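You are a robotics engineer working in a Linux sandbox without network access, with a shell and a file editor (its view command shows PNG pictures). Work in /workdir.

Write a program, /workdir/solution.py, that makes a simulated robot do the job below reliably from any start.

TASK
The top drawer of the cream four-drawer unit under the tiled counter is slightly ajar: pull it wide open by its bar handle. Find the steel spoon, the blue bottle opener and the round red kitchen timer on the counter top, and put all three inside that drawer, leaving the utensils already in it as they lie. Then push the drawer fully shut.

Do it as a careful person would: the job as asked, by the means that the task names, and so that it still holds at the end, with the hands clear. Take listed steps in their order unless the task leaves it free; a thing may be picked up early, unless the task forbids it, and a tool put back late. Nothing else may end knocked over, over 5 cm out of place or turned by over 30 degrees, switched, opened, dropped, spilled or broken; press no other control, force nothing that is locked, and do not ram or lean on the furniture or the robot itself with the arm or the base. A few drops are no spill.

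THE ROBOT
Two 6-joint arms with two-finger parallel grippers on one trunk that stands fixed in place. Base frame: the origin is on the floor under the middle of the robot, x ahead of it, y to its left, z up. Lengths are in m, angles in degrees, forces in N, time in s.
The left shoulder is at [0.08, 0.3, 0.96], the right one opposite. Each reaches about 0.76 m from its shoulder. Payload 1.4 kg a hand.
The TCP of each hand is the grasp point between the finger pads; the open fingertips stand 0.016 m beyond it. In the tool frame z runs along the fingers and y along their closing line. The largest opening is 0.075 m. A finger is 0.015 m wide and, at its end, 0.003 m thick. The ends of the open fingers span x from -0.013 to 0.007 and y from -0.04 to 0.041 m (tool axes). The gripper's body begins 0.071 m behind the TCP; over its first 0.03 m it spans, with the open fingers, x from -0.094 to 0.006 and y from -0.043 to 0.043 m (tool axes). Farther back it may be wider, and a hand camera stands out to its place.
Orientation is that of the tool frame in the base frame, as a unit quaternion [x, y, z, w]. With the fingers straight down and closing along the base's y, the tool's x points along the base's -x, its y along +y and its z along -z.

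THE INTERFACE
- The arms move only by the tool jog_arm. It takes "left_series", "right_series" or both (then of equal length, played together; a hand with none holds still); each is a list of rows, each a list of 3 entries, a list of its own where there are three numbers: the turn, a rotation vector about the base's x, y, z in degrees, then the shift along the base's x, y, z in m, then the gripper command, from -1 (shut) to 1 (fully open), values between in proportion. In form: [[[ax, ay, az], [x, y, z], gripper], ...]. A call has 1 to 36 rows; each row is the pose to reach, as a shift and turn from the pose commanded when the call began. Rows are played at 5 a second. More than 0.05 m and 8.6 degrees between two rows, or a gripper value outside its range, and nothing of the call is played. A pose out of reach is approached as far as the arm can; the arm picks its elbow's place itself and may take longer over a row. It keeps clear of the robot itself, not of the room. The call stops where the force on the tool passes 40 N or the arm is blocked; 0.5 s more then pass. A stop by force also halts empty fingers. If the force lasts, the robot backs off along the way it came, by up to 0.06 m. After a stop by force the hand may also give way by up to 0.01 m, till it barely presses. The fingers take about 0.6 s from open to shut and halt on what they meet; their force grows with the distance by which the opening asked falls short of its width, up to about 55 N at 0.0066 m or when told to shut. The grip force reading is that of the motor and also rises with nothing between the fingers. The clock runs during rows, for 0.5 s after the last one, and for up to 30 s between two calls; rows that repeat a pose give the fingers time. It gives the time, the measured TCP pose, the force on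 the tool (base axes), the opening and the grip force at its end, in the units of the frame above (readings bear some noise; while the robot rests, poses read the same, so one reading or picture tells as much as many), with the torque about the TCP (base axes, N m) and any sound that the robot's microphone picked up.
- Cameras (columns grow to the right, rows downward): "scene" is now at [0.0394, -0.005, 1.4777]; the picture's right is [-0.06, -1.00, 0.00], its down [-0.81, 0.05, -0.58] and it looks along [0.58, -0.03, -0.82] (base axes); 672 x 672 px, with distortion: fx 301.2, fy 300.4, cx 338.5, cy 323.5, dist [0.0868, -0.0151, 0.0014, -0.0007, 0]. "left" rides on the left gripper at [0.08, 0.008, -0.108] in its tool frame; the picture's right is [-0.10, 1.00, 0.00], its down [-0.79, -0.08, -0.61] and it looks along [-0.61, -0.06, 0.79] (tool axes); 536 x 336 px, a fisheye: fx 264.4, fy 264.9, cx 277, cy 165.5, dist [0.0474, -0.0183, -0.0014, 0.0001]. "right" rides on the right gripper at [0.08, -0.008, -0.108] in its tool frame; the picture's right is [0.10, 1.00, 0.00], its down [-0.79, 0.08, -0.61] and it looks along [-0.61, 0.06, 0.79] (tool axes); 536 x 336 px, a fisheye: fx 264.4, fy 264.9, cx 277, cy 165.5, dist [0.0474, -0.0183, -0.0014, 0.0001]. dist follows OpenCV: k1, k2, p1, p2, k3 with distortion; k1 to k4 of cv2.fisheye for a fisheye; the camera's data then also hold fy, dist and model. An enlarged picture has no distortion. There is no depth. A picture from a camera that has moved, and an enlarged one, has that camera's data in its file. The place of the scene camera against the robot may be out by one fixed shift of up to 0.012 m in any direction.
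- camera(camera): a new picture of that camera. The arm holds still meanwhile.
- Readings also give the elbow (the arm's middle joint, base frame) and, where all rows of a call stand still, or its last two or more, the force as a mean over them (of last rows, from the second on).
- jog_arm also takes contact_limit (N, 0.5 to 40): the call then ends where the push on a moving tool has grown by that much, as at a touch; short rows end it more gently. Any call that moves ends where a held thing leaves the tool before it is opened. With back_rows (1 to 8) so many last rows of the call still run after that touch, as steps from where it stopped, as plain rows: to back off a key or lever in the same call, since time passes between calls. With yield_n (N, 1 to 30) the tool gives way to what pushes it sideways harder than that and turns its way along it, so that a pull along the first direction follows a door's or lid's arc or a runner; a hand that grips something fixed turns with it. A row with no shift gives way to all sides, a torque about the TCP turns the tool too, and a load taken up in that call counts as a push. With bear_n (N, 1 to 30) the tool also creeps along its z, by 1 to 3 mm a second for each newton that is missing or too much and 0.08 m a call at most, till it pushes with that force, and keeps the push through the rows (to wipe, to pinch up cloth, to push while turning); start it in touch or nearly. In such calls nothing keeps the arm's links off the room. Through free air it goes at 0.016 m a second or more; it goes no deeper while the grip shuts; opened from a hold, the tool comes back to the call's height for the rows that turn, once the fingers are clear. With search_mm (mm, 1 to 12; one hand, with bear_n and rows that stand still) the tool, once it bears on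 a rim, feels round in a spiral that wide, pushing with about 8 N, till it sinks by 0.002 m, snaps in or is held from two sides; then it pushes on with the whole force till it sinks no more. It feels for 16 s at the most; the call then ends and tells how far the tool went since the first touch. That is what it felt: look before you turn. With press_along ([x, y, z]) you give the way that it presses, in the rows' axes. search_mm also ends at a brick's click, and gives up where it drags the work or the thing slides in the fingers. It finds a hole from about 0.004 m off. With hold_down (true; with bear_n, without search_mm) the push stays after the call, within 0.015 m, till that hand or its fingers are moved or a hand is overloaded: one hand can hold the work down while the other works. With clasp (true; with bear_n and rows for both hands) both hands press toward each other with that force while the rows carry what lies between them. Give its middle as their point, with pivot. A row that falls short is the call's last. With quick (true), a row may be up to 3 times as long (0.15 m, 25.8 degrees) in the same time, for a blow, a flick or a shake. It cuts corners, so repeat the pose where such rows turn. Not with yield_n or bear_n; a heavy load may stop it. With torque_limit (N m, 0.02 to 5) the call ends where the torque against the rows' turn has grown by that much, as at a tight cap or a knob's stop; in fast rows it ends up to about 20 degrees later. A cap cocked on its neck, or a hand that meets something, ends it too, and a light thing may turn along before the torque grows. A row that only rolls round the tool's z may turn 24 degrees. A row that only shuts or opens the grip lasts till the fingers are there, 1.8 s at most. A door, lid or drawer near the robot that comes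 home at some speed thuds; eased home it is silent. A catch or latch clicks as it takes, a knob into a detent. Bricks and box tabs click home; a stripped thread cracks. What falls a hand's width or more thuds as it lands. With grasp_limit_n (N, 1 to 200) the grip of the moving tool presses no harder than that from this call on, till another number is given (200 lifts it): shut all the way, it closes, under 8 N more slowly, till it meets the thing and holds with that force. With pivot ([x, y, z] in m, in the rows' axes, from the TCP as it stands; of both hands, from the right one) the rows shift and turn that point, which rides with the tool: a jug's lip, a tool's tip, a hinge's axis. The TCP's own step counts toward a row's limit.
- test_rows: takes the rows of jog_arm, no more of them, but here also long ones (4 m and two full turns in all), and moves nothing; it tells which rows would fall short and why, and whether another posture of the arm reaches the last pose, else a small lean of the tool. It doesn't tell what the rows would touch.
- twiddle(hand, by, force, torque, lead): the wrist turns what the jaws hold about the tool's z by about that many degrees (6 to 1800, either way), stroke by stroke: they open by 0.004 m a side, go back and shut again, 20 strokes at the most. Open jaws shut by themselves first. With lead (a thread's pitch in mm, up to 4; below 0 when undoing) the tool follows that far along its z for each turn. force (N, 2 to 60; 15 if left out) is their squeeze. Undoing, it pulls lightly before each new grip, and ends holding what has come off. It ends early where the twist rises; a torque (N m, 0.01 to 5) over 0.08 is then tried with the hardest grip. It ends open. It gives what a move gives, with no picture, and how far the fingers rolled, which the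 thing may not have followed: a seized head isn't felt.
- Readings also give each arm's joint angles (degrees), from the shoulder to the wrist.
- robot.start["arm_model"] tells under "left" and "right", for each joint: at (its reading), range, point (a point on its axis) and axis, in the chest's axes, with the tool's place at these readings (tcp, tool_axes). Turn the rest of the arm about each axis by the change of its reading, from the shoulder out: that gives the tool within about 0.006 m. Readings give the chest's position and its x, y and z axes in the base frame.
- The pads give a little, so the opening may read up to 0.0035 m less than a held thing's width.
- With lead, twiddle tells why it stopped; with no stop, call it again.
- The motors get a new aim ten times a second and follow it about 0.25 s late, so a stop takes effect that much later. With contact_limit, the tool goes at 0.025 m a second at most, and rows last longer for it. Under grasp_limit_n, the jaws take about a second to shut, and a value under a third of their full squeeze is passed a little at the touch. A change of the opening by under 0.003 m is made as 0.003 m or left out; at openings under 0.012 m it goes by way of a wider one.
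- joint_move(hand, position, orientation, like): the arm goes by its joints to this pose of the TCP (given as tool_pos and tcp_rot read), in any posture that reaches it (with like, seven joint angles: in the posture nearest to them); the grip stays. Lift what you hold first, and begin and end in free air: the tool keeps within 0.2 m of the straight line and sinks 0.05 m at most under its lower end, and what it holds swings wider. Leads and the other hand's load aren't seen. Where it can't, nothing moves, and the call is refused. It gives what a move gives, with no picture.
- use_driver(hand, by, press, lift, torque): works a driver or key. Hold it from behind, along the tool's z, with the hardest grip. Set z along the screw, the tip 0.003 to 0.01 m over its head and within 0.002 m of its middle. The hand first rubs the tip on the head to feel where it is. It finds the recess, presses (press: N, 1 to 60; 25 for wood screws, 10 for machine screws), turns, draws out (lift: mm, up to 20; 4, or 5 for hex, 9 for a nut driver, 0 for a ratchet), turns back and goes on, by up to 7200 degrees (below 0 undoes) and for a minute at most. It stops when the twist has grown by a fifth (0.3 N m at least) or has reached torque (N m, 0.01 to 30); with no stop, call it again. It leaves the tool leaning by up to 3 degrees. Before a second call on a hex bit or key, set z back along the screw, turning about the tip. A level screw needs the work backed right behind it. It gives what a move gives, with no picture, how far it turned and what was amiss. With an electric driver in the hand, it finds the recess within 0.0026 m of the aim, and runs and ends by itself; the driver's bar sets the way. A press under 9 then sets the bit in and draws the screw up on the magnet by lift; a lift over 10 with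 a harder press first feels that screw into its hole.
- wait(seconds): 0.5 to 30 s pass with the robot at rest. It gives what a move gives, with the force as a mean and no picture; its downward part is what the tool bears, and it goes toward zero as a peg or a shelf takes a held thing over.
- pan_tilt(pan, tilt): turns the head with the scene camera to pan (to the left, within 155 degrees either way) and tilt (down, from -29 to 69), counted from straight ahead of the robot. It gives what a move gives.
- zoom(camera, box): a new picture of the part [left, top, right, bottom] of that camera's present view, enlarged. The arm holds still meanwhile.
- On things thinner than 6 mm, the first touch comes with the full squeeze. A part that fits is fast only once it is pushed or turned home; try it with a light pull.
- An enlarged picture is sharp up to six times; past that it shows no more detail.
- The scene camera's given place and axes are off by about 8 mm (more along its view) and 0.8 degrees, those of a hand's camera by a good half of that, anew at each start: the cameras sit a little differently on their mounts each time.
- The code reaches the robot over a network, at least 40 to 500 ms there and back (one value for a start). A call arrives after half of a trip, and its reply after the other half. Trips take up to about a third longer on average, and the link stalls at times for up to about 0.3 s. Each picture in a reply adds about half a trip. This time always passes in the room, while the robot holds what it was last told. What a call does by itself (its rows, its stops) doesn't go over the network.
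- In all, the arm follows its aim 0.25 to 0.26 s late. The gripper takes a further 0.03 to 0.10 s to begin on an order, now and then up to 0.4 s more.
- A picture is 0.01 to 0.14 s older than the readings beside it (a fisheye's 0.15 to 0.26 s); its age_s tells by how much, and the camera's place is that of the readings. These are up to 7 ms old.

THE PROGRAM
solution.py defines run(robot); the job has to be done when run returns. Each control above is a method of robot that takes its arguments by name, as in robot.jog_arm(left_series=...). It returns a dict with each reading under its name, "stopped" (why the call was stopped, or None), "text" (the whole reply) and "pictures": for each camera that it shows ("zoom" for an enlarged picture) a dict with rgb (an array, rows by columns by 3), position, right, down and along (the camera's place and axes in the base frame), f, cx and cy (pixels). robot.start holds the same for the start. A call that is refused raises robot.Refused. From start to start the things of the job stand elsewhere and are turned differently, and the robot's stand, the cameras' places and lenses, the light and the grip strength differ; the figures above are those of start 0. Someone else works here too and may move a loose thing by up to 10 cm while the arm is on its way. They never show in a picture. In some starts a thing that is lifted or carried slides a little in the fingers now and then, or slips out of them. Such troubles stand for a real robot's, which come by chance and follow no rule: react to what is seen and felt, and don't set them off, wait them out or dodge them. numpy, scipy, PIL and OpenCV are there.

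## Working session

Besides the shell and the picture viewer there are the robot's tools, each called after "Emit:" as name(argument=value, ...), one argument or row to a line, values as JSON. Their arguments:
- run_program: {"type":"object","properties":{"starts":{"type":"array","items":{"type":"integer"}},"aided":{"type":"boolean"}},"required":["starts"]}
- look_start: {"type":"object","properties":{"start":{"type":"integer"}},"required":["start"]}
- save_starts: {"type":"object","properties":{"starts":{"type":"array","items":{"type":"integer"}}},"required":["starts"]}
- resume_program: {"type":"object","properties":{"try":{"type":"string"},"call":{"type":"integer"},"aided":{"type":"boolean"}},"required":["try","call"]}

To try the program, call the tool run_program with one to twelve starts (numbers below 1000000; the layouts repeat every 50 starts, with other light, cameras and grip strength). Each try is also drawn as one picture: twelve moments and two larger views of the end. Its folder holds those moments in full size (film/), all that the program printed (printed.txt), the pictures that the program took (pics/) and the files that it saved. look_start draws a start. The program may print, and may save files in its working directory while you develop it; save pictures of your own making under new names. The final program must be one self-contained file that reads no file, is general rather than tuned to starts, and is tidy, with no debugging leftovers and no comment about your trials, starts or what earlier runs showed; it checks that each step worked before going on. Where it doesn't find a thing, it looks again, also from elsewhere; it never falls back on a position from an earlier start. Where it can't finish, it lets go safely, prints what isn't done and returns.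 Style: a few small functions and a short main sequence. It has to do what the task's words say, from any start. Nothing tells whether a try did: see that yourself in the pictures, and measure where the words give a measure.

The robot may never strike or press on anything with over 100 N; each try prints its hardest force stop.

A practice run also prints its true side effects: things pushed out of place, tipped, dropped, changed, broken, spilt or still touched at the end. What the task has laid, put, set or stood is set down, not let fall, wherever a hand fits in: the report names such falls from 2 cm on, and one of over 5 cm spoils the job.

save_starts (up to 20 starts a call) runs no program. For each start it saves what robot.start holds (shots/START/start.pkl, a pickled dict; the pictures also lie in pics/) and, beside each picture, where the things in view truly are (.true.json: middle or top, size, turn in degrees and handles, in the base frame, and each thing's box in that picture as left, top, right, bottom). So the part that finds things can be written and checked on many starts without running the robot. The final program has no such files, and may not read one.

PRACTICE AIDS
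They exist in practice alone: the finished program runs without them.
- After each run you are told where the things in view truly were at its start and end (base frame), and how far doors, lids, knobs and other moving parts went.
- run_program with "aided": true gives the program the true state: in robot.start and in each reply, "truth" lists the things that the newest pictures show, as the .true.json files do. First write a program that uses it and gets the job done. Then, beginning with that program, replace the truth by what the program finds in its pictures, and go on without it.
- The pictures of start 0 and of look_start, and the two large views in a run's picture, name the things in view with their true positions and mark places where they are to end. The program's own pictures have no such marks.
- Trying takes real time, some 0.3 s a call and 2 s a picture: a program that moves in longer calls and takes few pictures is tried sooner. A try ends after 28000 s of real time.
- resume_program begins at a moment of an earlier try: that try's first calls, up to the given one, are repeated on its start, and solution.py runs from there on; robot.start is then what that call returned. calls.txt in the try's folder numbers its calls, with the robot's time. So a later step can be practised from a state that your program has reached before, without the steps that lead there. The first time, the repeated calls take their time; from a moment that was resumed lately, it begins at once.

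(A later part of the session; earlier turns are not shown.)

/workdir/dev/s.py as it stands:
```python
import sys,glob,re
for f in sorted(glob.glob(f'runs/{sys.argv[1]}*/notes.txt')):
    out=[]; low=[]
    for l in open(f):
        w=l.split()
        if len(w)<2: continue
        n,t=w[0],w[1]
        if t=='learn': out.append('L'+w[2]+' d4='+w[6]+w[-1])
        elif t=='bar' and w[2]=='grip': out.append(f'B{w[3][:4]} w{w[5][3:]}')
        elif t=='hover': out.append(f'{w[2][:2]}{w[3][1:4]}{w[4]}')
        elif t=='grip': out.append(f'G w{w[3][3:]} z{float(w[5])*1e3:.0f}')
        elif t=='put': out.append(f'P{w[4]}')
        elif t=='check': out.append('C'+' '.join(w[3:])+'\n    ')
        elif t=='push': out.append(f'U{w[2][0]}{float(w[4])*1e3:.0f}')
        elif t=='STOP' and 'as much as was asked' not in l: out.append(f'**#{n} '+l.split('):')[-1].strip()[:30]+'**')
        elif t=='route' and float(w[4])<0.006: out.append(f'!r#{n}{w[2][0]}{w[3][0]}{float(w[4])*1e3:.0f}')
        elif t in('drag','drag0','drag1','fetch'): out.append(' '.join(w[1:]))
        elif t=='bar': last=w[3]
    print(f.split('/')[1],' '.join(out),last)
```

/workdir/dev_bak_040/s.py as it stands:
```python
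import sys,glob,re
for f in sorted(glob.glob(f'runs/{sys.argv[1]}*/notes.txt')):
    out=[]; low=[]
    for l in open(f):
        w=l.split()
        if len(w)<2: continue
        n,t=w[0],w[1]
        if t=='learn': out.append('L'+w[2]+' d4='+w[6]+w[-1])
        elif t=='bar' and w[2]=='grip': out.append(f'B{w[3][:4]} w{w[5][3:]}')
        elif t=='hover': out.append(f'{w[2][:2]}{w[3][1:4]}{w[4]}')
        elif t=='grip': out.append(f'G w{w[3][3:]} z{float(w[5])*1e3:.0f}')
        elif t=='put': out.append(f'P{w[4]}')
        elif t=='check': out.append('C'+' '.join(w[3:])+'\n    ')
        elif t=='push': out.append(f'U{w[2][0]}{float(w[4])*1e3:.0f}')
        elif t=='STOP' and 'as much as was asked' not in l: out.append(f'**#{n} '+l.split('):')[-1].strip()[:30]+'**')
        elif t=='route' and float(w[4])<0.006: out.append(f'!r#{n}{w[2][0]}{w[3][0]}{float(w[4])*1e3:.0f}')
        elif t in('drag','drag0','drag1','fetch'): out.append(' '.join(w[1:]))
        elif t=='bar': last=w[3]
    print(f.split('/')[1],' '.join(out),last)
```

```bash
cd /workdir; ls; ls dev; ls -d runs/* 2>/dev/null | tail -5; python dev/s.py 045 | head -150
```

```text
build.sh
dev
dev_bak_040
mont.py
pics
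runs
shots
solution.py
start0
tab.py
tab2.py
tab3.py
a_core.py
b_cam.py
c_plan.py
cup.py
d_arm.py
e_job.py
ed.py
exp1.py
exp10.py
exp11.py
exp12.py
exp13.py
exp14.py
exp15.py
exp16.py
exp2.py
exp3.py
exp4.py
exp5.py
exp6.py
exp7.py
exp8.py
exp9.py
g3.py
g4.py
g5.py
geo1.py
geo2.py
kin.py
lib.py
obs.pkl
off1.py
old
res.py
s.py
show.py
st.py
t1.py
t10.py
t11.py
t12.py
t13.py
t14.py
t15.py
t16.py
t17.py
t18.py
t19.py
t2.py
t20.py
t21.py
t22.py
t23.py
t24.py
t25.py
t26.py
t27.py
t28.py
t29.py
t3.py
t30.py
t31.py
t32.py
t33.py
t34.py
t35.py
t36.py
t4.py
t5.py
t6.py
t7.py
t8.py
t9.py
truth.py
v.py
v2.py
z_dbg.py
runs/045_start155
runs/045_start156
runs/045_start182
runs/045_start202
runs/045_start237
045_start150 B0.27 w12 L5 d4=3.0,[2,3,2,3,2] sp.56[-4,8,1] sp.58[-3,-1,1] G w07 z-5 P[2,1,1] C[156,-155] [-1,-6] 0
     bo.19[8,-9,-3] bo.15[-5,-5,4] G w15 z-7 **#92 the held thing left the tool; ** bo.29[-4,-6,3] bo.29[3,-1,-1] G w16 z-8 !r#114rb-0 P[1,0,20] P[3,6,9] C[116,-115] [-3,-1] 3
     ti.52[-6,-4,2] ti.52[-1,0,2] G w61 z-0 ti.46[-8,2,6] P[0,1,1] C[372,-211] [-4,-7] -56
     B0.14 w11 Ul-3 Ul-4 [11,0,789]
045_start151 B0.34 w12 L5 d4=4.2,[6,2,2,0,2] sp.47[3,4,-1] sp.55[-1,-1,0] G w08 z-2 P[3,5,3] C[156,-171] [2,5] 0
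     bo.42[2,2,-1] bo.41[0,-1,0] G w18 z-2 P[6,4,-3] C[412,-163] [4,7] 3
     ti.48[5,1,-4] ti.45[-2,1,4] G w61 z1 ti.35[-6,0,1] P[3,7,3] C[156,-75] [1,12] -35
     B0.31 w12 Ul-11 Ul-11 [7,2,789]
045_start152 B0.10 w12 L5 d4=-1.1,[1,0,3,2,5] fetch timer [64,0] [7,5,24] 0.024 ([666,-182,900] y1) ti.27[-5,-7,9] ti.20[-1,1,3] G w59 z-8 ti.01[-30,0,20] P[3,1,-9] sp.41[10,2,-5] sp.41[4,0,-1] G w08 z3 P[2,5,5] C[100,61] [4,18] -6
     ti.54[-1,-2,4] ti.45[-2,-4,2] G w61 z1 ti.39[-6,0,8] P[1,3,5] C[156,-67] [-1,0] -71
     bo.33[2,5,1] bo.23[9,-9,-6] G w21 z3 !r#162rb-9 P[1,7,0] C[116,-171] [-5,22] 0
     !r#180lN4 B0.09 w12 Ul4 Ul5 [11,-3,789]
045_start153 B0.12 w11 **#16 the held thing left the tool; ** B0.13 w13 L6 d4=6.6,[1,0,6,2,2,1] sp.45[6,-4,-1] sp.39[3,0,-1] G w09 z-4 P[8,3,-7] C[412,-147] [0,14] -3
     bo.51[6,2,-1] bo.38[0,1,0] G w19 z-7 P[3,4,-2] C[148,-179] [-7,0] -6
     ti.50[-2,-1,7] ti.41[-3,0,4] **#141 the force on the tool passed i** G w61 z-6 ti.31[-23,2,7] P[5,7,-2] C[148,-75] [0,-1] -45
     B0.15 w13 Ul4 **#183 the force on the tool passed i** Ul3 [6,-1,789]
045_start154 B0.22 w12 L5 d4=1.4,[1,0,2,1,3] sp.69[4,2,0] sp.70[1,0,0] G w07 z-4 P[2,1,1] C[356,-203] [-2,2] 4
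     bo.13[11,-32,-16] bo.24[2,3,-1] bo.23[-5,-2,2] G w17 z-7 P[6,12,5] C[124,-83] [-10,24] 0
     ti.55[2,-2,0] ti.49[0,0,0] G w61 z-0 ti.49[-6,0,8] P[3,6,4] C[148,-195] [-4,1] -35
     B0.25 w12 Ul-8 Ul-7 [6,0,789]
045_start155 B0.25 w11 L5 d4=3.6,[3,1,2,2,1] sp.65[8,6,1] sp.60[1,1,0] G w08 z-7 P[5,2,-4] C[356,-203] [11,-3] -6
     bo.31[3,8,-1] bo.27[-4,0,2] G w18 z-6 P[8,11,-3] C[124,-75] [3,6] -4
     ti.55[-2,-6,6] ti.51[0,-1,0] G w61 z-6 ti.43[-17,1,5] P[3,5,11] C[148,-195] [0,-3] -46
     B0.24 w12 Ul-1 Ul-1 [22,-2,789]
045_start156 B0.26 w11 L5 d4=0.8,[3,2,2,1,2] sp.66[12,4,-4] sp.46[0,0,0] G w09 z-1 P[0,-4,-2] C[156,-195] [-9,-1] -6
     bo.33[4,0,-2] bo.30[1,-1,0] G w20 z-2 P[8,11,-1] C[132,-91] [-7,16] -3
     ti.56[-1,-2,3] ti.53[-1,-1,1] G w61 z-1 ti.42[1,2,1] P[5,3,-1] C[348,-211] [-4,7] -55
     B0.19 w11 Ur-6 Ur-6 [7,0,789]
045_start182 B0.20 w11 L6 d4=-0.1,[2,0,3,0,3,1] fetch timer [60,0] [7,4,24] 0.025 ([685,-260,900] y39) ti.33[-3,0,9] ti.23[-1,3,3] G w60 z-4 ti.04[-10,0,-2] P[4,1,-7] sp.48[10,4,-5] sp.36[0,-1,3] G w08 z3 P[4,5,1] C[108,-35] [0,8] -2
     bo.29[-2,-3,2] bo.28[1,0,-1] G w19 z-4 !r#139rb4 P[7,8,-3] C[180,-83] [10,9] 0
     ti.62[-3,-3,7] ti.56[-1,2,1] G w61 z-0 ti.43[-7,3,7] P[3,3,-2] C[148,-195] [2,-3] -89
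     B0.13 w11 Ur-10 Ur-10 [16,5,789]
045_start202 B0.20 w11 L6 d4=-0.4,[4,3,4,1,2,2] fetch timer [62,0] [7,3,24] 0.024 ([676,-211,900] y360) ti.25[-1,-1,10] ti.20[-2,-1,2] G w60 z0 ti.06[-9,2,5] P[4,1,-3] sp.42[17,6,-10] sp.41[-2,-1,4] G w08 z2 P[2,3,4] C[108,93] [3,10] -2
     ti.52[-1,-2,7] ti.45[-5,-1,4] G w60 z0 **#133 the force on the tool passed i** ti.47[-4,-3,11] ti.41[-1,1,0] G w60 z-5 ti.29[-10,2,-2] P[3,5,-3] C[156,-67] [1,-2] -70
     bo.32[2,7,1] bo.23[3,-2,-1] G w19 z-4 !r#195rb4 P[4,11,-2] C[116,-171] [3,16] -6
     B0.11 w11 Ur-3 Ur-4 [20,-6,789]
045_start237 B0.17 w11 L5 d4=2.8,[3,3,5,2,1] sp.53[3,0,-2] sp.46[6,-1,-2] G w08 z5 P[5,7,2] C[132,-59] [-1,15] -3
     ti.52[-1,-3,4] ti.47[0,1,-1] G w61 z1 ti.33[-12,3,9] P[3,6,3] C[148,-179] [4,2] -90
     fetch bottl [50,-50] [-30,-55,27] 0.006 ([672,-253,900] y70) bo.44[5,-4,2] bo.43[1,0,0] G w19 z-6 !r#134rb-15 P[6,1,-3] bo.50[1,-6,2] bo.47[-2,-1,1] G w17 z-3 P[4,5,-3] C[204,-83] [4,2] -2
     !r#183lN-11 B0.11 w11 Ul-19 Ul-17 Ul-17 [12,3,789]
```

```bash
cd /workdir; cat build.sh; cat dev/a_core.py
```

```text
#!/bin/bash
cd /workdir
if [ "$1" = final ]; then cat dev/a_core.py dev/b_cam.py dev/c_plan.py dev/d_arm.py dev/e_job.py | grep -v '# dbg$' > solution.py
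else cat dev/a_core.py dev/b_cam.py dev/c_plan.py dev/d_arm.py dev/e_job.py dev/z_dbg.py > solution.py; fi
python -c "import ast;ast.parse(open('solution.py').read())"; wc -l solution.py
"""Open the top drawer, put the timer, the opener and the spoon in it, and shut it again."""
from contextlib import suppress
from dataclasses import dataclass, replace
from itertools import combinations
from typing import Callable

import cv2
import numpy as np
from scipy import ndimage
from scipy.optimize import least_squares
from scipy.spatial.transform import Rotation

UP = np.array([0.0, 0.0, 1.0])
LEVEL_WEIGHTS = np.array([1, 1, 9])  # the height of a lying thing is known better than its place

# The arms: mounts, link lengths, joint ranges and the gripper's opening.
MOUNT = {"left": np.array([0.06, 0.3, 0.96]), "right": np.array([0.06, -0.3, 0.96])}
SHOULDER, UPPER, FORE, WRIST, HAND, CRANK = 0.02, 0.264, 0.2522, 0.0742, 0.166, 0.0445
STRAIGHT = np.radians(13.77)
STRETCH, LEAST_BEND = 0.004, np.radians(29)  # nearer to its full length, an arm reads false forces
Q_LOW = np.radians([-140, -80, 13.77, -86, -80, -115])
Q_HIGH = np.radians([140, 115, 172, 86, 80, 115])
USUAL_OFFSETS, OFFSET_SPREAD = np.radians([[0, 0.35, 0, 2, 0, 0], [1, 0.5, 0.3, 4, 1.5, 1]])  # of true from read angles
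WIDEST = 0.075
STAND = 0.155  # how far the plate that bears the arms reaches ahead

# The furniture: heights, and sizes measured from the middle of the drawer's bar.
COUNTER, FLOOR, RIM, PANEL_TOP, BAR = 0.9, 0.754, 0.82, 0.855, 0.789
BAR_SHUT, AJAR, TRAVEL, CLUTTER = 0.008, 0.05, 0.475, 0.285
PANEL, FRONT, BACK, SIDE, HALF, WALL = 0.046, 0.064, 0.554, 0.255, 0.297, 0.3


class Trouble(Exception):
    """A step did not work."""


# ---------------------------------------------------------------- geometry

def unit(v):
    return v / np.linalg.norm(v, axis=-1, keepdims=True)


def heading(yaw):
    return np.stack([np.cos(yaw), np.sin(yaw), np.zeros_like(yaw)], -1)


def grid(*axes):
    """Every combination of the given values, as one flat array for each."""
    return [a.ravel() for a in np.meshgrid(*axes, indexing="ij")]


def degrees(first, last, step):
    return np.radians(np.arange(first, last + 0.1, step))


def orient(yaw, tilt, lean):
    """Fingers down and closing across yaw, then swung towards yaw by tilt and to its left by lean."""
    angles = np.stack(np.broadcast_arrays(yaw, lean, np.pi - tilt), -1)
    return Rotation.from_euler("ZXY", angles).as_matrix()


class Chain:
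    """The geometry of an arm whose joints stand off their readings by offsets."""

    def __init__(self, mount, offsets=0):
        self.mount, self.offsets = mount, offsets

    def solve(self, p, R):
        """Joint readings for tool poses, and the reach to spare there (below 0: not reachable)."""
        x, z = R[..., 0], R[..., 2]
        w = p - HAND * z - CRANK * x - self.mount
        yaw = np.arctan2(w[..., 1], w[..., 0])
        out, left = heading(yaw), heading(yaw + np.pi / 2)
        pitch = np.arctan2((z * out).sum(-1), z[..., 2]) % (2 * np.pi)
        r = np.hypot(w[..., 0], w[..., 1]) - SHOULDER - WRIST * np.sin(pitch)
        h = w[..., 2] - WRIST * np.cos(pitch)
        span = np.hypot(r, h)
        bend = np.arccos(np.clip((span ** 2 - UPPER ** 2 - FORE ** 2) / (2 * UPPER * FORE), -1, 1))
        lift = np.arctan2(r, h) - np.arctan2(FORE * np.sin(bend), UPPER + FORE * np.cos(bend))
        level = np.cos(pitch)[..., None] * out - np.sin(pitch)[..., None] * UP
        roll = np.arctan2((np.cross(level, x) * z).sum(-1), (level * x).sum(-1))
        side = np.arcsin(np.clip((z * left).sum(-1), -1, 1))
        q = np.stack([yaw, lift, bend + STRAIGHT, pitch - lift - bend - STRAIGHT, side, roll], -1) - self.offsets
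        room = np.minimum(q - Q_LOW, Q_HIGH - q).min(-1)
        return q, np.minimum(UPPER + FORE - span - STRETCH, 0.1 * room)

    def forward(self, q):
        """Tool poses for joint readings, and points along the arm's links."""
        yaw, lift, elbow, wrist, side, roll = np.moveaxis((q + self.offsets)[..., None], -2, 0)
        out, left = heading(yaw[..., 0]), heading(yaw[..., 0] + np.pi / 2)

        def way(pitch):
            return np.sin(pitch) * out + np.cos(pitch) * UP

        pitch = lift + elbow + wrist
        a = self.mount + SHOULDER * out
        b = a + UPPER * way(lift)
        c = b + FORE * way(lift + elbow - STRAIGHT)
        d = c + WRIST * way(pitch)
        z, level = np.cos(side) * way(pitch) + np.sin(side) * left, way(pitch + np.pi / 2)
        x = np.cos(roll) * level + np.sin(roll) * np.cross(z, level)
        links = np.stack([b, (2 * b + c) / 3, (b + 2 * c) / 3, c, d, d - 0.055 * level], -2)
        return d + HAND * z + CRANK * x, np.stack([x, np.cross(z, x), z], -1), links


def hand_balls(width, tips=False):
    """The gripper, with or without its fingertips, as balls (x, y, z, radius) in the tool frame."""
    half = width / 2
    finger = [(-0.002, half + 0.002, 0.009, 0.008)] * tips + [
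              (-0.002, half + 0.004, -0.012, 0.007), (-0.027, half + 0.004, -0.014, 0.007),
              (-0.007, half + 0.016, -0.046, 0.014), (-0.045, half + 0.016, -0.046, 0.014),
              (-0.082, half + 0.016, -0.05, 0.014), (-0.005, 0.034, -0.068, 0.012),
              (-0.083, 0.034, -0.068, 0.012)]
    body = [(-0.045, 0, -0.095, 0.036), (-0.045, 0, -0.135, 0.031), (0.015, 0, -0.115, 0.008),
            (0.045, 0, -0.115, 0.008), (0.08, 0, -0.113, 0.018)]
    return np.array(finger + [(x, -y, z, r) for x, y, z, r in finger] + body)


def tip_drop(R, width):
    """How far the lowest corner of the fingertips lies under the TCP."""
    corners = np.array(grid([-0.009, 0.005], [-width / 2 - 0.002, width / 2 + 0.002], [0.016]))
    return -(R[..., 2, :] @ corners).min(-1)


# ---------------------------------------------------------------- shapes

def ring(middle, a, b):
    turn = degrees(0, 345, 15)[:, None]
    return middle + np.cos(turn) * a + np.sin(turn) * b


def rod(shade, *sections):
    """Convex parts between oval sections (x, z, half width, half height), each with the shade it is drawn in."""
    rings = [ring([x, 0, z], [0, wide, 0], [0, 0, high]) for x, z, wide, high in sections]
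    return [(np.r_[a, b], shade) for a, b in zip(rings, rings[1:])]


def drum(shade, *sections):
    return [(np.concatenate([ring([0, 0, z], [r, 0, 0], [0, r, 0]) for z, r in sections]), shade)]


def block(shade, xs, ys, zs):
    return [(np.array(grid(xs, ys, zs)).T, shade)]


def plate(shade, z, *corners):
    return [(np.array([(x, side * y, z) for x, y in corners for side in (-1, 1)]), shade)]


def fingers(width):
    """The two fingers in the tool frame."""
    sections = [(0.016, -0.001, 0.005, 0.002), (-0.011, -0.025, 0.005, 0.008), (-0.045, -0.06, 0.005, 0.022)]
    return [(np.array([(x, side * (width / 2 + y), z) for z, back, face, thick in pair
                       for x in (back, face) for y in (0, thick)]), 1)
            for side in (-1, 1) for pair in zip(sections, sections[1:])]


def placed(parts, p, R):
    return [(p + points @ R.T, shade) for points, shade in parts]


def turned(yaw):
    return Rotation.from_euler("z", yaw).as_matrix()


def red(r, g, b):
    return 4 * (r - np.maximum(g, 1.3 * b)) / (r + 20) - 0.6


def blue(r, g, b):
    coolness = (b - r) / (b + 20)
    return 6 * (coolness - np.median(coolness)) - 0.6


def grey(r, g, b):
    return 3 - 7 * np.ptp([r, g, b], axis=0) / (np.max([r, g, b], axis=0) + 20)


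def dark(r, g, b):
    return 2 - 2.5 * g / np.percentile(g, 90)


def pale(r, g, b):
    warmth = (r - b) / (r + b + 20)
    return 12 * (np.median(warmth) - warmth)


@dataclass(frozen=True, eq=False)
class Kind:
    name: str
    parts: list  # its look, from where it is gripped; parts of shade 1 are in its colour
    colour: Callable
    balls: list  # the room that it takes, as (along, height, radius)
    fit: float  # the least fit at which it counts as seen
    width: float = 0  # between the fingers
    opening: float = 0
    grip_height: float = 0


SPOON = Kind(
    "spoon",
    rod(1, (-0.093, 0.001, 0.003, 0.001), (-0.088, 0.001, 0.007, 0.001), (-0.078, 0.002, 0.008, 0.001),
        (-0.038, 0.009, 0.0055, 0.001), (0, 0.0145, 0.0035, 0.001), (0.022, 0.01, 0.0035, 0.001))
    + [(np.r_[ring([0.049, 0, 0.009], [0.028, 0, 0], [0, 0.018, 0]),
              ring([0.049, 0, 0.002], [0.014, 0, 0], [0, 0.009, 0])], 1)],
    grey, [(-0.084, 0.008, 0.009), (-0.063, 0.008, 0.009), (-0.042, 0.008, 0.008), (-0.021, 0.008, 0.008),
           (0, 0.008, 0.008), (0.019, 0.008, 0.008), (0.038, 0.008, 0.017), (0.06, 0.008, 0.018)],
    fit=0.36, width=0.007, opening=0.034, grip_height=0.012)
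OPENER = Kind(
    "bottle opener",
    plate(2, 0.005, (0.031, 0.008), (0.04, 0.02), (0.066, 0.02), (0.072, 0.014))
    + plate(0, 0.005, (0.039, 0.006), (0.044, 0.014), (0.064, 0.013))
    + rod(2, (0.017, 0.008, 0.006, 0.006), (0.032, 0.007, 0.004, 0.004))
    + rod(1, (-0.068, 0.012, 0.005, 0.005), (-0.058, 0.012, 0.0105, 0.0105), (-0.04, 0.011, 0.011, 0.011),
          (0.017, 0.008, 0.007, 0.007)),
    blue, [(-0.058, 0.011, 0.011), (-0.038, 0.011, 0.012), (-0.018, 0.011, 0.011), (0, 0.011, 0.01),
           (0.022, 0.009, 0.009), (0.051, 0.006, 0.022)],
    fit=0.11, width=0.017, opening=0.042, grip_height=0.01)
TIMER = Kind(
    "timer", drum(2, (0, 0.031), (0.049, 0.03)) + drum(1, (0.049, 0.03), (0.057, 0.028), (0.062, 0.02)),
    red, [(0, 0.031, 0.033)], fit=0.2, width=0.062, opening=WIDEST, grip_height=0.024)
CUP = Kind(
    "measuring cup",
    drum(1, (0, 0.035), (0.052, 0.039)) + drum(3, (0.052, 0.039)) + plate(2, 0.05, (0.04, 0.008), (0.12, 0.01)),
    None, [(0, 0.038, 0.04), (0.055, 0.048, 0.011), (0.075, 0.048, 0.011), (0.095, 0.048, 0.011), (0.113, 0.048, 0.011)],
    fit=0.3)
WANTED = TIMER, OPENER, SPOON
HANDLE = (placed(rod(1, (-0.096, 0, 0.006, 0.006), (0.096, 0, 0.006, 0.006)), 0, turned(np.pi / 2))
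          + block(1, [0, PANEL], [-0.083, -0.077], [-0.003, 0.003]) + block(1, [0, PANEL], [0.077, 0.083], [-0.003, 0.003]))
DRAWER = (block(2, [PANEL, FRONT], [-HALF, HALF], [PANEL_TOP - BAR]) + block(3, [PANEL], [-HALF, HALF], [-0.069, 0.066])
          + block(2, [PANEL], [-0.258, 0.258], [-0.032, 0.031]) + HANDLE)


# ---------------------------------------------------------------- the room

@dataclass
class Thing:
    kind: Kind
    at: np.ndarray  # on the surface, under where it is gripped
    yaw: float  # from its handle to its head

    @property
    def middle(self):
        return self.at + self.kind.balls[0][1] * UP

    def balls(self):
        return np.array([[*(self.at + a * heading(self.yaw) + h * UP), r] for a, h, r in self.kind.balls])

    def parts(self):
        return placed(self.kind.parts, self.at, turned(self.yaw))


class Kitchen:
    """The furniture's frame: u into the counter from its edge, v to the left from the drawer's middle."""
    CELL = 0.002

    def __init__(self, origin, yaw, out):
        self.origin, self.yaw, self.out = origin, yaw, out
        self.u, self.v = heading(yaw), heading(yaw + np.pi / 2)
        self.things = {}
        self.free = None  # over the drawer's floor: the distance to the flat utensils in it

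    def point(self, u, v, z):
        return self.origin + np.multiply.outer(u, self.u) + np.multiply.outer(v, self.v) + np.multiply.outer(z, UP)

    def local(self, p):
        return (p - self.origin) @ np.stack([self.u, self.v, UP], -1)

    @property
    def bar_u(self):
        return BAR_SHUT - self.out

    def enter(self, thing):
        if thing:
            self.things[thing.kind] = thing

    def missing(self, kinds):
        return [kind for kind in kinds if kind not in self.things]

    def on_counter(self, kind):
        return kind in self.things and self.things[kind].at[2] > RIM

    def free_floor(self, p):
        """The distance from points, seen from above, to what lies in the drawer."""
        u, v, _ = np.moveaxis(self.local(p), -1, 0)
        rows = np.clip(((u - self.bar_u - FRONT) / self.CELL).astype(int), 0, self.free.shape[0] - 1)
        cols = np.clip(((v + SIDE) / self.CELL).astype(int), 0, self.free.shape[1] - 1)
        return self.free[rows, cols]

    def distance(self, p, out=None, ignore=None):
        """The distance from points to the furniture, the loose things and the robot's own stand."""
        u, v, z = np.moveaxis(self.local(p).astype(np.float32), -1, 0)
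        x, y = p[..., 0], np.abs(p[..., 1])
        inside = u - BAR_SHUT + (self.out if out is None else out)
        wide = np.abs(v)
        clutter = max([CLUTTER] + [self.local(thing.at)[0] + 0.045 for thing in self.things.values()])

        def box(*gaps):
            worst = np.maximum.reduce(gaps)
            return np.where(worst < 0, worst, np.sqrt(sum(np.maximum(g, 0) ** 2 for g in gaps)))

        found = [box(-u, z - COUNTER, COUNTER - 0.038 - z), box(BAR_SHUT + PANEL - u, z - COUNTER),
                 box(clutter - u, z - COUNTER - 0.045), WALL - v - 0.08 * (z > COUNTER + 0.04),
                 box(PANEL - inside, inside - FRONT, wide - HALF, z - PANEL_TOP, FLOOR - 0.04 - z),
                 box(FRONT - inside, np.abs(wide - SIDE - 0.007) - 0.007, z - RIM, FLOOR - 0.04 - z),
                 box(FRONT - inside, wide - SIDE, z - FLOOR, FLOOR - 0.04 - z),
                 box(x - STAND, y - 0.4, z - 0.895, 0.86 - z), np.hypot(x + 0.03, y) - 0.11]
        if self.free is not None:
            found.append(box(self.free_floor(p), z - FLOOR - 0.026, FRONT - inside, wide - SIDE))
        for kind, thing in self.things.items():
            if kind is not ignore:
                found += [np.linalg.norm(p - ball[:3], axis=-1) - ball[3] for ball in thing.balls()]
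        return np.minimum.reduce(found)

    def clearance(self, arm, q, balls, **options):
        """How far the arm, with these balls on its tool, keeps from everything at joint angles q."""
        p, R, links = arm.forward(q)
        points = np.concatenate([p[..., None, :] + balls[:, :3] @ np.swapaxes(R, -1, -2), links], -2)
        radii = np.r_[balls[:, 3], np.full(links.shape[-2], 0.04)]
        return (self.distance(points, **options) - radii).min(-1)
```

```bash
cd /workdir; cat dev/b_cam.py
```

```text
# ---------------------------------------------------------------- pictures

def project(pic, points):
    """Pixels (column, row) of points in the base frame."""
    d = points - pic["position"]
    x, y, z = d @ pic["right"], d @ pic["down"], d @ pic["along"]
    k = pic.get("dist")
    if pic.get("model") == "fisheye":
        angle = np.arctan2(np.hypot(x, y), z)
        scale = angle * np.polyval([*k[3::-1], 1], angle ** 2) / (np.hypot(x, y) + 1e-12)
    else:
        z = np.maximum(z, 1e-3)
        scale = (1 if k is None else np.polyval([k[1], k[0], 1], np.minimum((x * x + y * y) / z ** 2, 3))) / z
    return np.stack([pic["cx"] + pic["f"] * x * scale, pic["cy"] + pic.get("fy", pic["f"]) * y * scale], -1)


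def enlarge(robot, view, points):
    """An enlarged picture of the part of the scene camera's view that holds these points."""
    pixels = project(view, points)
    size = view["rgb"].shape[0]
    half = min(np.ptp(pixels, axis=0).max() / 2 + 4, size / 2)
    middle = np.clip((pixels.min(0) + pixels.max(0)) / 2, half, size - half)
    return robot.zoom(camera="scene", box=[int(a) for a in (*(middle - half), *(middle + half))])["pictures"]["zoom"]


def flatten(pic, at, axes, size, cell, border=cv2.BORDER_REPLICATE):
    """The picture as it would lie on the plane through at, so many cells to either side along its two axes."""
    a, b = (np.arange(-n, n + 1) * cell for n in size)
    pixels = project(pic, at + a[None, :, None] * axes[0] + b[:, None, None] * axes[1]).astype(np.float32)
    return cv2.remap(pic["rgb"].astype(np.float32), pixels, None, cv2.INTER_LINEAR, borderMode=border)


def edges(image, faint):
    """For each pixel a vector that tells how an edge runs there, whichever of its sides is brighter."""
    image = cv2.GaussianBlur(image, (0, 0), 1)
    slope = np.atleast_3d(cv2.Sobel(image, -1, 1, 0) + 1j * cv2.Sobel(image, -1, 0, 1)) / 8
    square = (slope ** 2).mean(-1)
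    square /= np.abs(square) + faint ** 2
    return np.dstack([square.real, square.imag]).astype(np.float32)


def masked(pic, things, dark_shapes=False):
    """The picture with a mask over its border, these things and, if asked, large dark shapes such as a hand."""
    light = pic["rgb"].max(-1)
    labels, _ = ndimage.label(ndimage.binary_opening(light < 0.3 * np.percentile(light, 90), iterations=2))
    mask = np.uint8(dark_shapes & (labels > 0) & (np.bincount(labels.ravel())[labels] > 3000))
    mask[[0, -1]] = mask[:, [0, -1]] = 1
    for thing in things:
        for points, _ in thing.parts():
            cv2.fillConvexPoly(mask, cv2.convexHull(np.int32(project(pic, points))), 1)
    return {**pic, "mask": cv2.dilate(mask, cv2.getStructuringElement(cv2.MORPH_ELLIPSE, (15, 15)))}


def flat_edges(pic, plane):
    """The edges of the flattened picture, but for those under its mask."""
    seen = edges(np.log(flatten(pic, *plane) + 10), 0.02)
    return seen * (1 - flatten({**pic, "rgb": pic["mask"]}, *plane))[..., None] if "mask" in pic else seen


def match(pic, shapes, at, axes, reach, cell, colour=None, pull=0, bare=None):
    """Slide the drawing of each shape over the picture, along a plane through at.

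    pull favours small shifts. Edges that the picture bare shows too don't count.
    Returns the best fit (0 to 1), the index of its shape and the shift that it took.
    """
    eye, axes = pic["position"], np.array(axes)
    normal = np.cross(*axes)

    def on_plane(points):
        return (eye + (points - eye) * ((at - eye) @ normal / ((points - eye) @ normal))[:, None] - at) @ axes.T / cell

    outlines = [[(on_plane(points), shade) for points, shade in shape] for shape in shapes]
    half = np.max([np.abs(xy).max(0) for outline in outlines for xy, _ in outline], 0).astype(int) + 5
    steps = np.ceil(np.divide(reach, cell)).astype(int)
    plane = at, axes, half + steps, cell
    seen = flat_edges(pic, plane) - (flat_edges(bare, plane) if bare else 0)
    tint = colour and np.clip(colour(*np.moveaxis(flatten(pic, *plane), -1, 0)), 0, 1).astype(np.float32)
    weight = 1 - pull * np.add.outer(*(np.linspace(-1, 1, 2 * n + 1) ** 2 for n in steps[::-1]))
    best = (0, 0, np.zeros(3))
    for index, outline in enumerate(outlines):
        fine = np.zeros(6 * half[::-1] + 3, np.float32)
        for xy, shade in outline:
            cv2.fillConvexPoly(fine, cv2.convexHull(np.int32(48 * (xy + half) + 16)), shade, shift=4)
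        drawing = cv2.resize(fine, None, fx=1 / 3, fy=1 / 3, interpolation=cv2.INTER_AREA)
        drawn = edges(drawing, 0.3)
        fit = cv2.matchTemplate(seen, drawn / np.linalg.norm(drawn, axis=-1).sum(), cv2.TM_CCORR)
        if colour:
            inside = cv2.resize(np.float32(fine == 1), None, fx=1 / 3, fy=1 / 3, interpolation=cv2.INTER_AREA)
            rim = cv2.dilate(inside, np.ones((9, 9))) - inside
            pattern = inside / inside.sum() - (colour is not grey) * rim / rim.sum()
            fit *= np.maximum(cv2.matchTemplate(tint, pattern, cv2.TM_CCORR), 0)
        _, score, _, place = cv2.minMaxLoc(fit * weight)
        if score > best[0]:
            best = score, index, (place - steps) * cell @ axes
    return best


def locate(pic, parts, at, reach, colour=None, depths=(0,), turns=(-0.08, 0, 0.08)):
    """Fit a shape close to where it is expected. Returns the fit, and how far off its point at is seen."""
    ray = unit(at - pic["position"])
    right = unit(np.cross(pic["down"], ray))
    axes = np.array([right, np.cross(ray, right), ray])
    moves = np.array(grid(turns, [0], turns, depths)).T
    centred = placed(parts, -at, np.eye(3))
    shapes = [placed(centred, at + move[3] * ray, Rotation.from_rotvec(move[:3] @ axes).as_matrix()) for move in moves]
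    fit, index, shift = match(pic, shapes, at, axes[:2], (reach, reach), 0.001, colour, pull=0.3)
    return fit, shift * (1 + moves[index, 3] / np.linalg.norm(at - pic["position"])) + moves[index, 3] * ray


def carried(pic, p, R):
    """The picture with its camera turned by R and then shifted by p."""
    return {**pic, **{axis: R @ pic[axis] for axis in ("right", "down", "along")}, "position": p + R @ pic["position"]}


def find_fingers(pic, width):
    """How well a hand's picture, in the tool frame, shows the fingers, and how far off it shows them."""
    shift = np.zeros(3)
    for reach in (0.02, 0.006, 0.003):
        fit, change = locate(pic, placed(fingers(width), shift, np.eye(3)), shift + [0, 0, 0.016], reach, dark,
                             np.linspace(-reach, reach, 9), [0])
        shift += change
    return fit, shift


def find_counter(view):
    """The frame of the counter, from its bright top's front edge and the place where that ends on the left."""
    def steps(yaw):
        axes = heading(yaw), heading(yaw + np.pi / 2)
        flat = flatten(view, COUNTER * UP, axes, (200, 200), 0.005, cv2.BORDER_CONSTANT)
        light = np.log(flat.min(-1) + 10)
        step = np.minimum(light[:, 5:], light[:, 3:-2]) - np.maximum(light[:, 2:-3], light[:, :-5])
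        bright = flat[:, 5:, 1] > 0.7 * np.percentile(view["rgb"][..., 1], 90)
        return (np.clip(step, 0, 0.4) * bright * (flat[:, :-5, 1] > 0))[:, 250:]

    yaw = max(degrees(-80, 30, 1), key=lambda a: steps(a).sum(0).max())
    yaw = max(yaw + degrees(-1, 1, 0.2), key=lambda a: steps(a).sum(0).max())
    step = steps(yaw)
    edge = step.sum(0).argmax()
    along = step[:, edge - 1:edge + 2].max(1) - 0.15
    end = (np.cumsum(along) - np.minimum.accumulate(np.cumsum(along))).argmax()
    return Kitchen(0.005 * ((edge + 51.5) * heading(yaw) + (end - 200) * heading(yaw + np.pi / 2))
                   - WALL * heading(yaw + np.pi / 2), yaw, AJAR)


def find_bar(pic, kitchen, parts, outs, slack):
    """The middle of the drawer's bar as (u, v, z), sought near these extensions and slack to either side, or None."""
    def fit_near(bar, reach, cell):
        fit, _, shift = match(pic, [placed(parts, bar, turned(kitchen.yaw))], bar, (kitchen.u, kitchen.v), reach, cell)
        return fit, bar + shift

    rough = [fit_near(kitchen.point(BAR_SHUT - out, 0, BAR), (0.04, slack), 0.002)[1] for out in outs]
    fit, bar = max((fit_near(bar, (0.006, 0.006), 0.001) for bar in rough), key=lambda found: found[0])
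    note('bar', fit, kitchen.local(bar))  # dbg
    return kitchen.local(bar) if fit > 0.25 else None


def find_thing(pic, kitchen, thing, reach, bare=None, turn=180):
    """The best fit to a thing that may be shifted by reach and turned by turn from where it is guessed, or None."""
    kind = thing.kind
    pic = masked(pic, [other for other in kitchen.things.values() if other.kind is not kind], thing.at[2] > RIM)
    for turns, reach, cell in ((degrees(-turn, turn, 6), reach, 0.002), (degrees(-6, 6, 6), np.divide(reach, 4), 0.002),
                               (degrees(-6, 6, 1.5), (0.01, 0.01), 0.001)):
        yaws = [0] if kind is TIMER else thing.yaw + turns
        shapes = [Thing(kind, thing.at, yaw).parts() for yaw in yaws]
        fit, index, shift = match(pic, shapes, thing.middle, (kitchen.u, kitchen.v), reach, cell, kind.colour, bare=bare)
        thing = Thing(kind, thing.at + shift, yaws[index])
    seen(kind, fit, thing, pic)  # dbg
    return thing if fit > kind.fit * (1 if bare else 1.2) else None


def map_floor(pic, kitchen):
    """The distance to the nearest flat utensil, for each cell of the open drawer's floor."""
    u, v = np.meshgrid(kitchen.bar_u + np.arange(FRONT, BACK, kitchen.CELL), np.arange(-SIDE, SIDE, kitchen.CELL),
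                       indexing="ij")
    eye = kitchen.local(pic["position"])

    def sight(height):
        share = (height - FLOOR) / (eye[2] - FLOOR)
        return u + share * (eye[0] - u), v + share * (eye[1] - v)

    visible = ((np.minimum(sight(PANEL_TOP)[0], u) > kitchen.bar_u + FRONT + 0.012) & (sight(COUNTER - 0.04)[0] < -0.012)
               & (np.maximum(np.abs(sight(RIM)[1]), np.abs(v)) < SIDE - 0.016))
    light = cv2.GaussianBlur(np.log(pic["rgb"].astype(np.float32) + 20), (0, 0), 1)
    slope = np.hypot(cv2.Sobel(light, -1, 1, 0), cv2.Sobel(light, -1, 0, 1)).max(-1) / 8
    slope *= 1 - masked(pic, kitchen.things.values())["mask"]
    pixels = project(pic, kitchen.point(u, v, FLOOR + 0.005)).astype(np.float32)
    busy = np.uint8(visible & (cv2.remap(slope, pixels, None, cv2.INTER_LINEAR) > 0.035))
    busy = ndimage.binary_fill_holes(cv2.morphologyEx(busy, cv2.MORPH_CLOSE, np.ones((5, 5))))
    labels, _ = ndimage.label(ndimage.binary_opening(ndimage.binary_erosion(busy), np.ones((6, 1))))
    return kitchen.CELL * ndimage.distance_transform_edt((labels == 0) | (np.bincount(labels.ravel())[labels] < 40))
```

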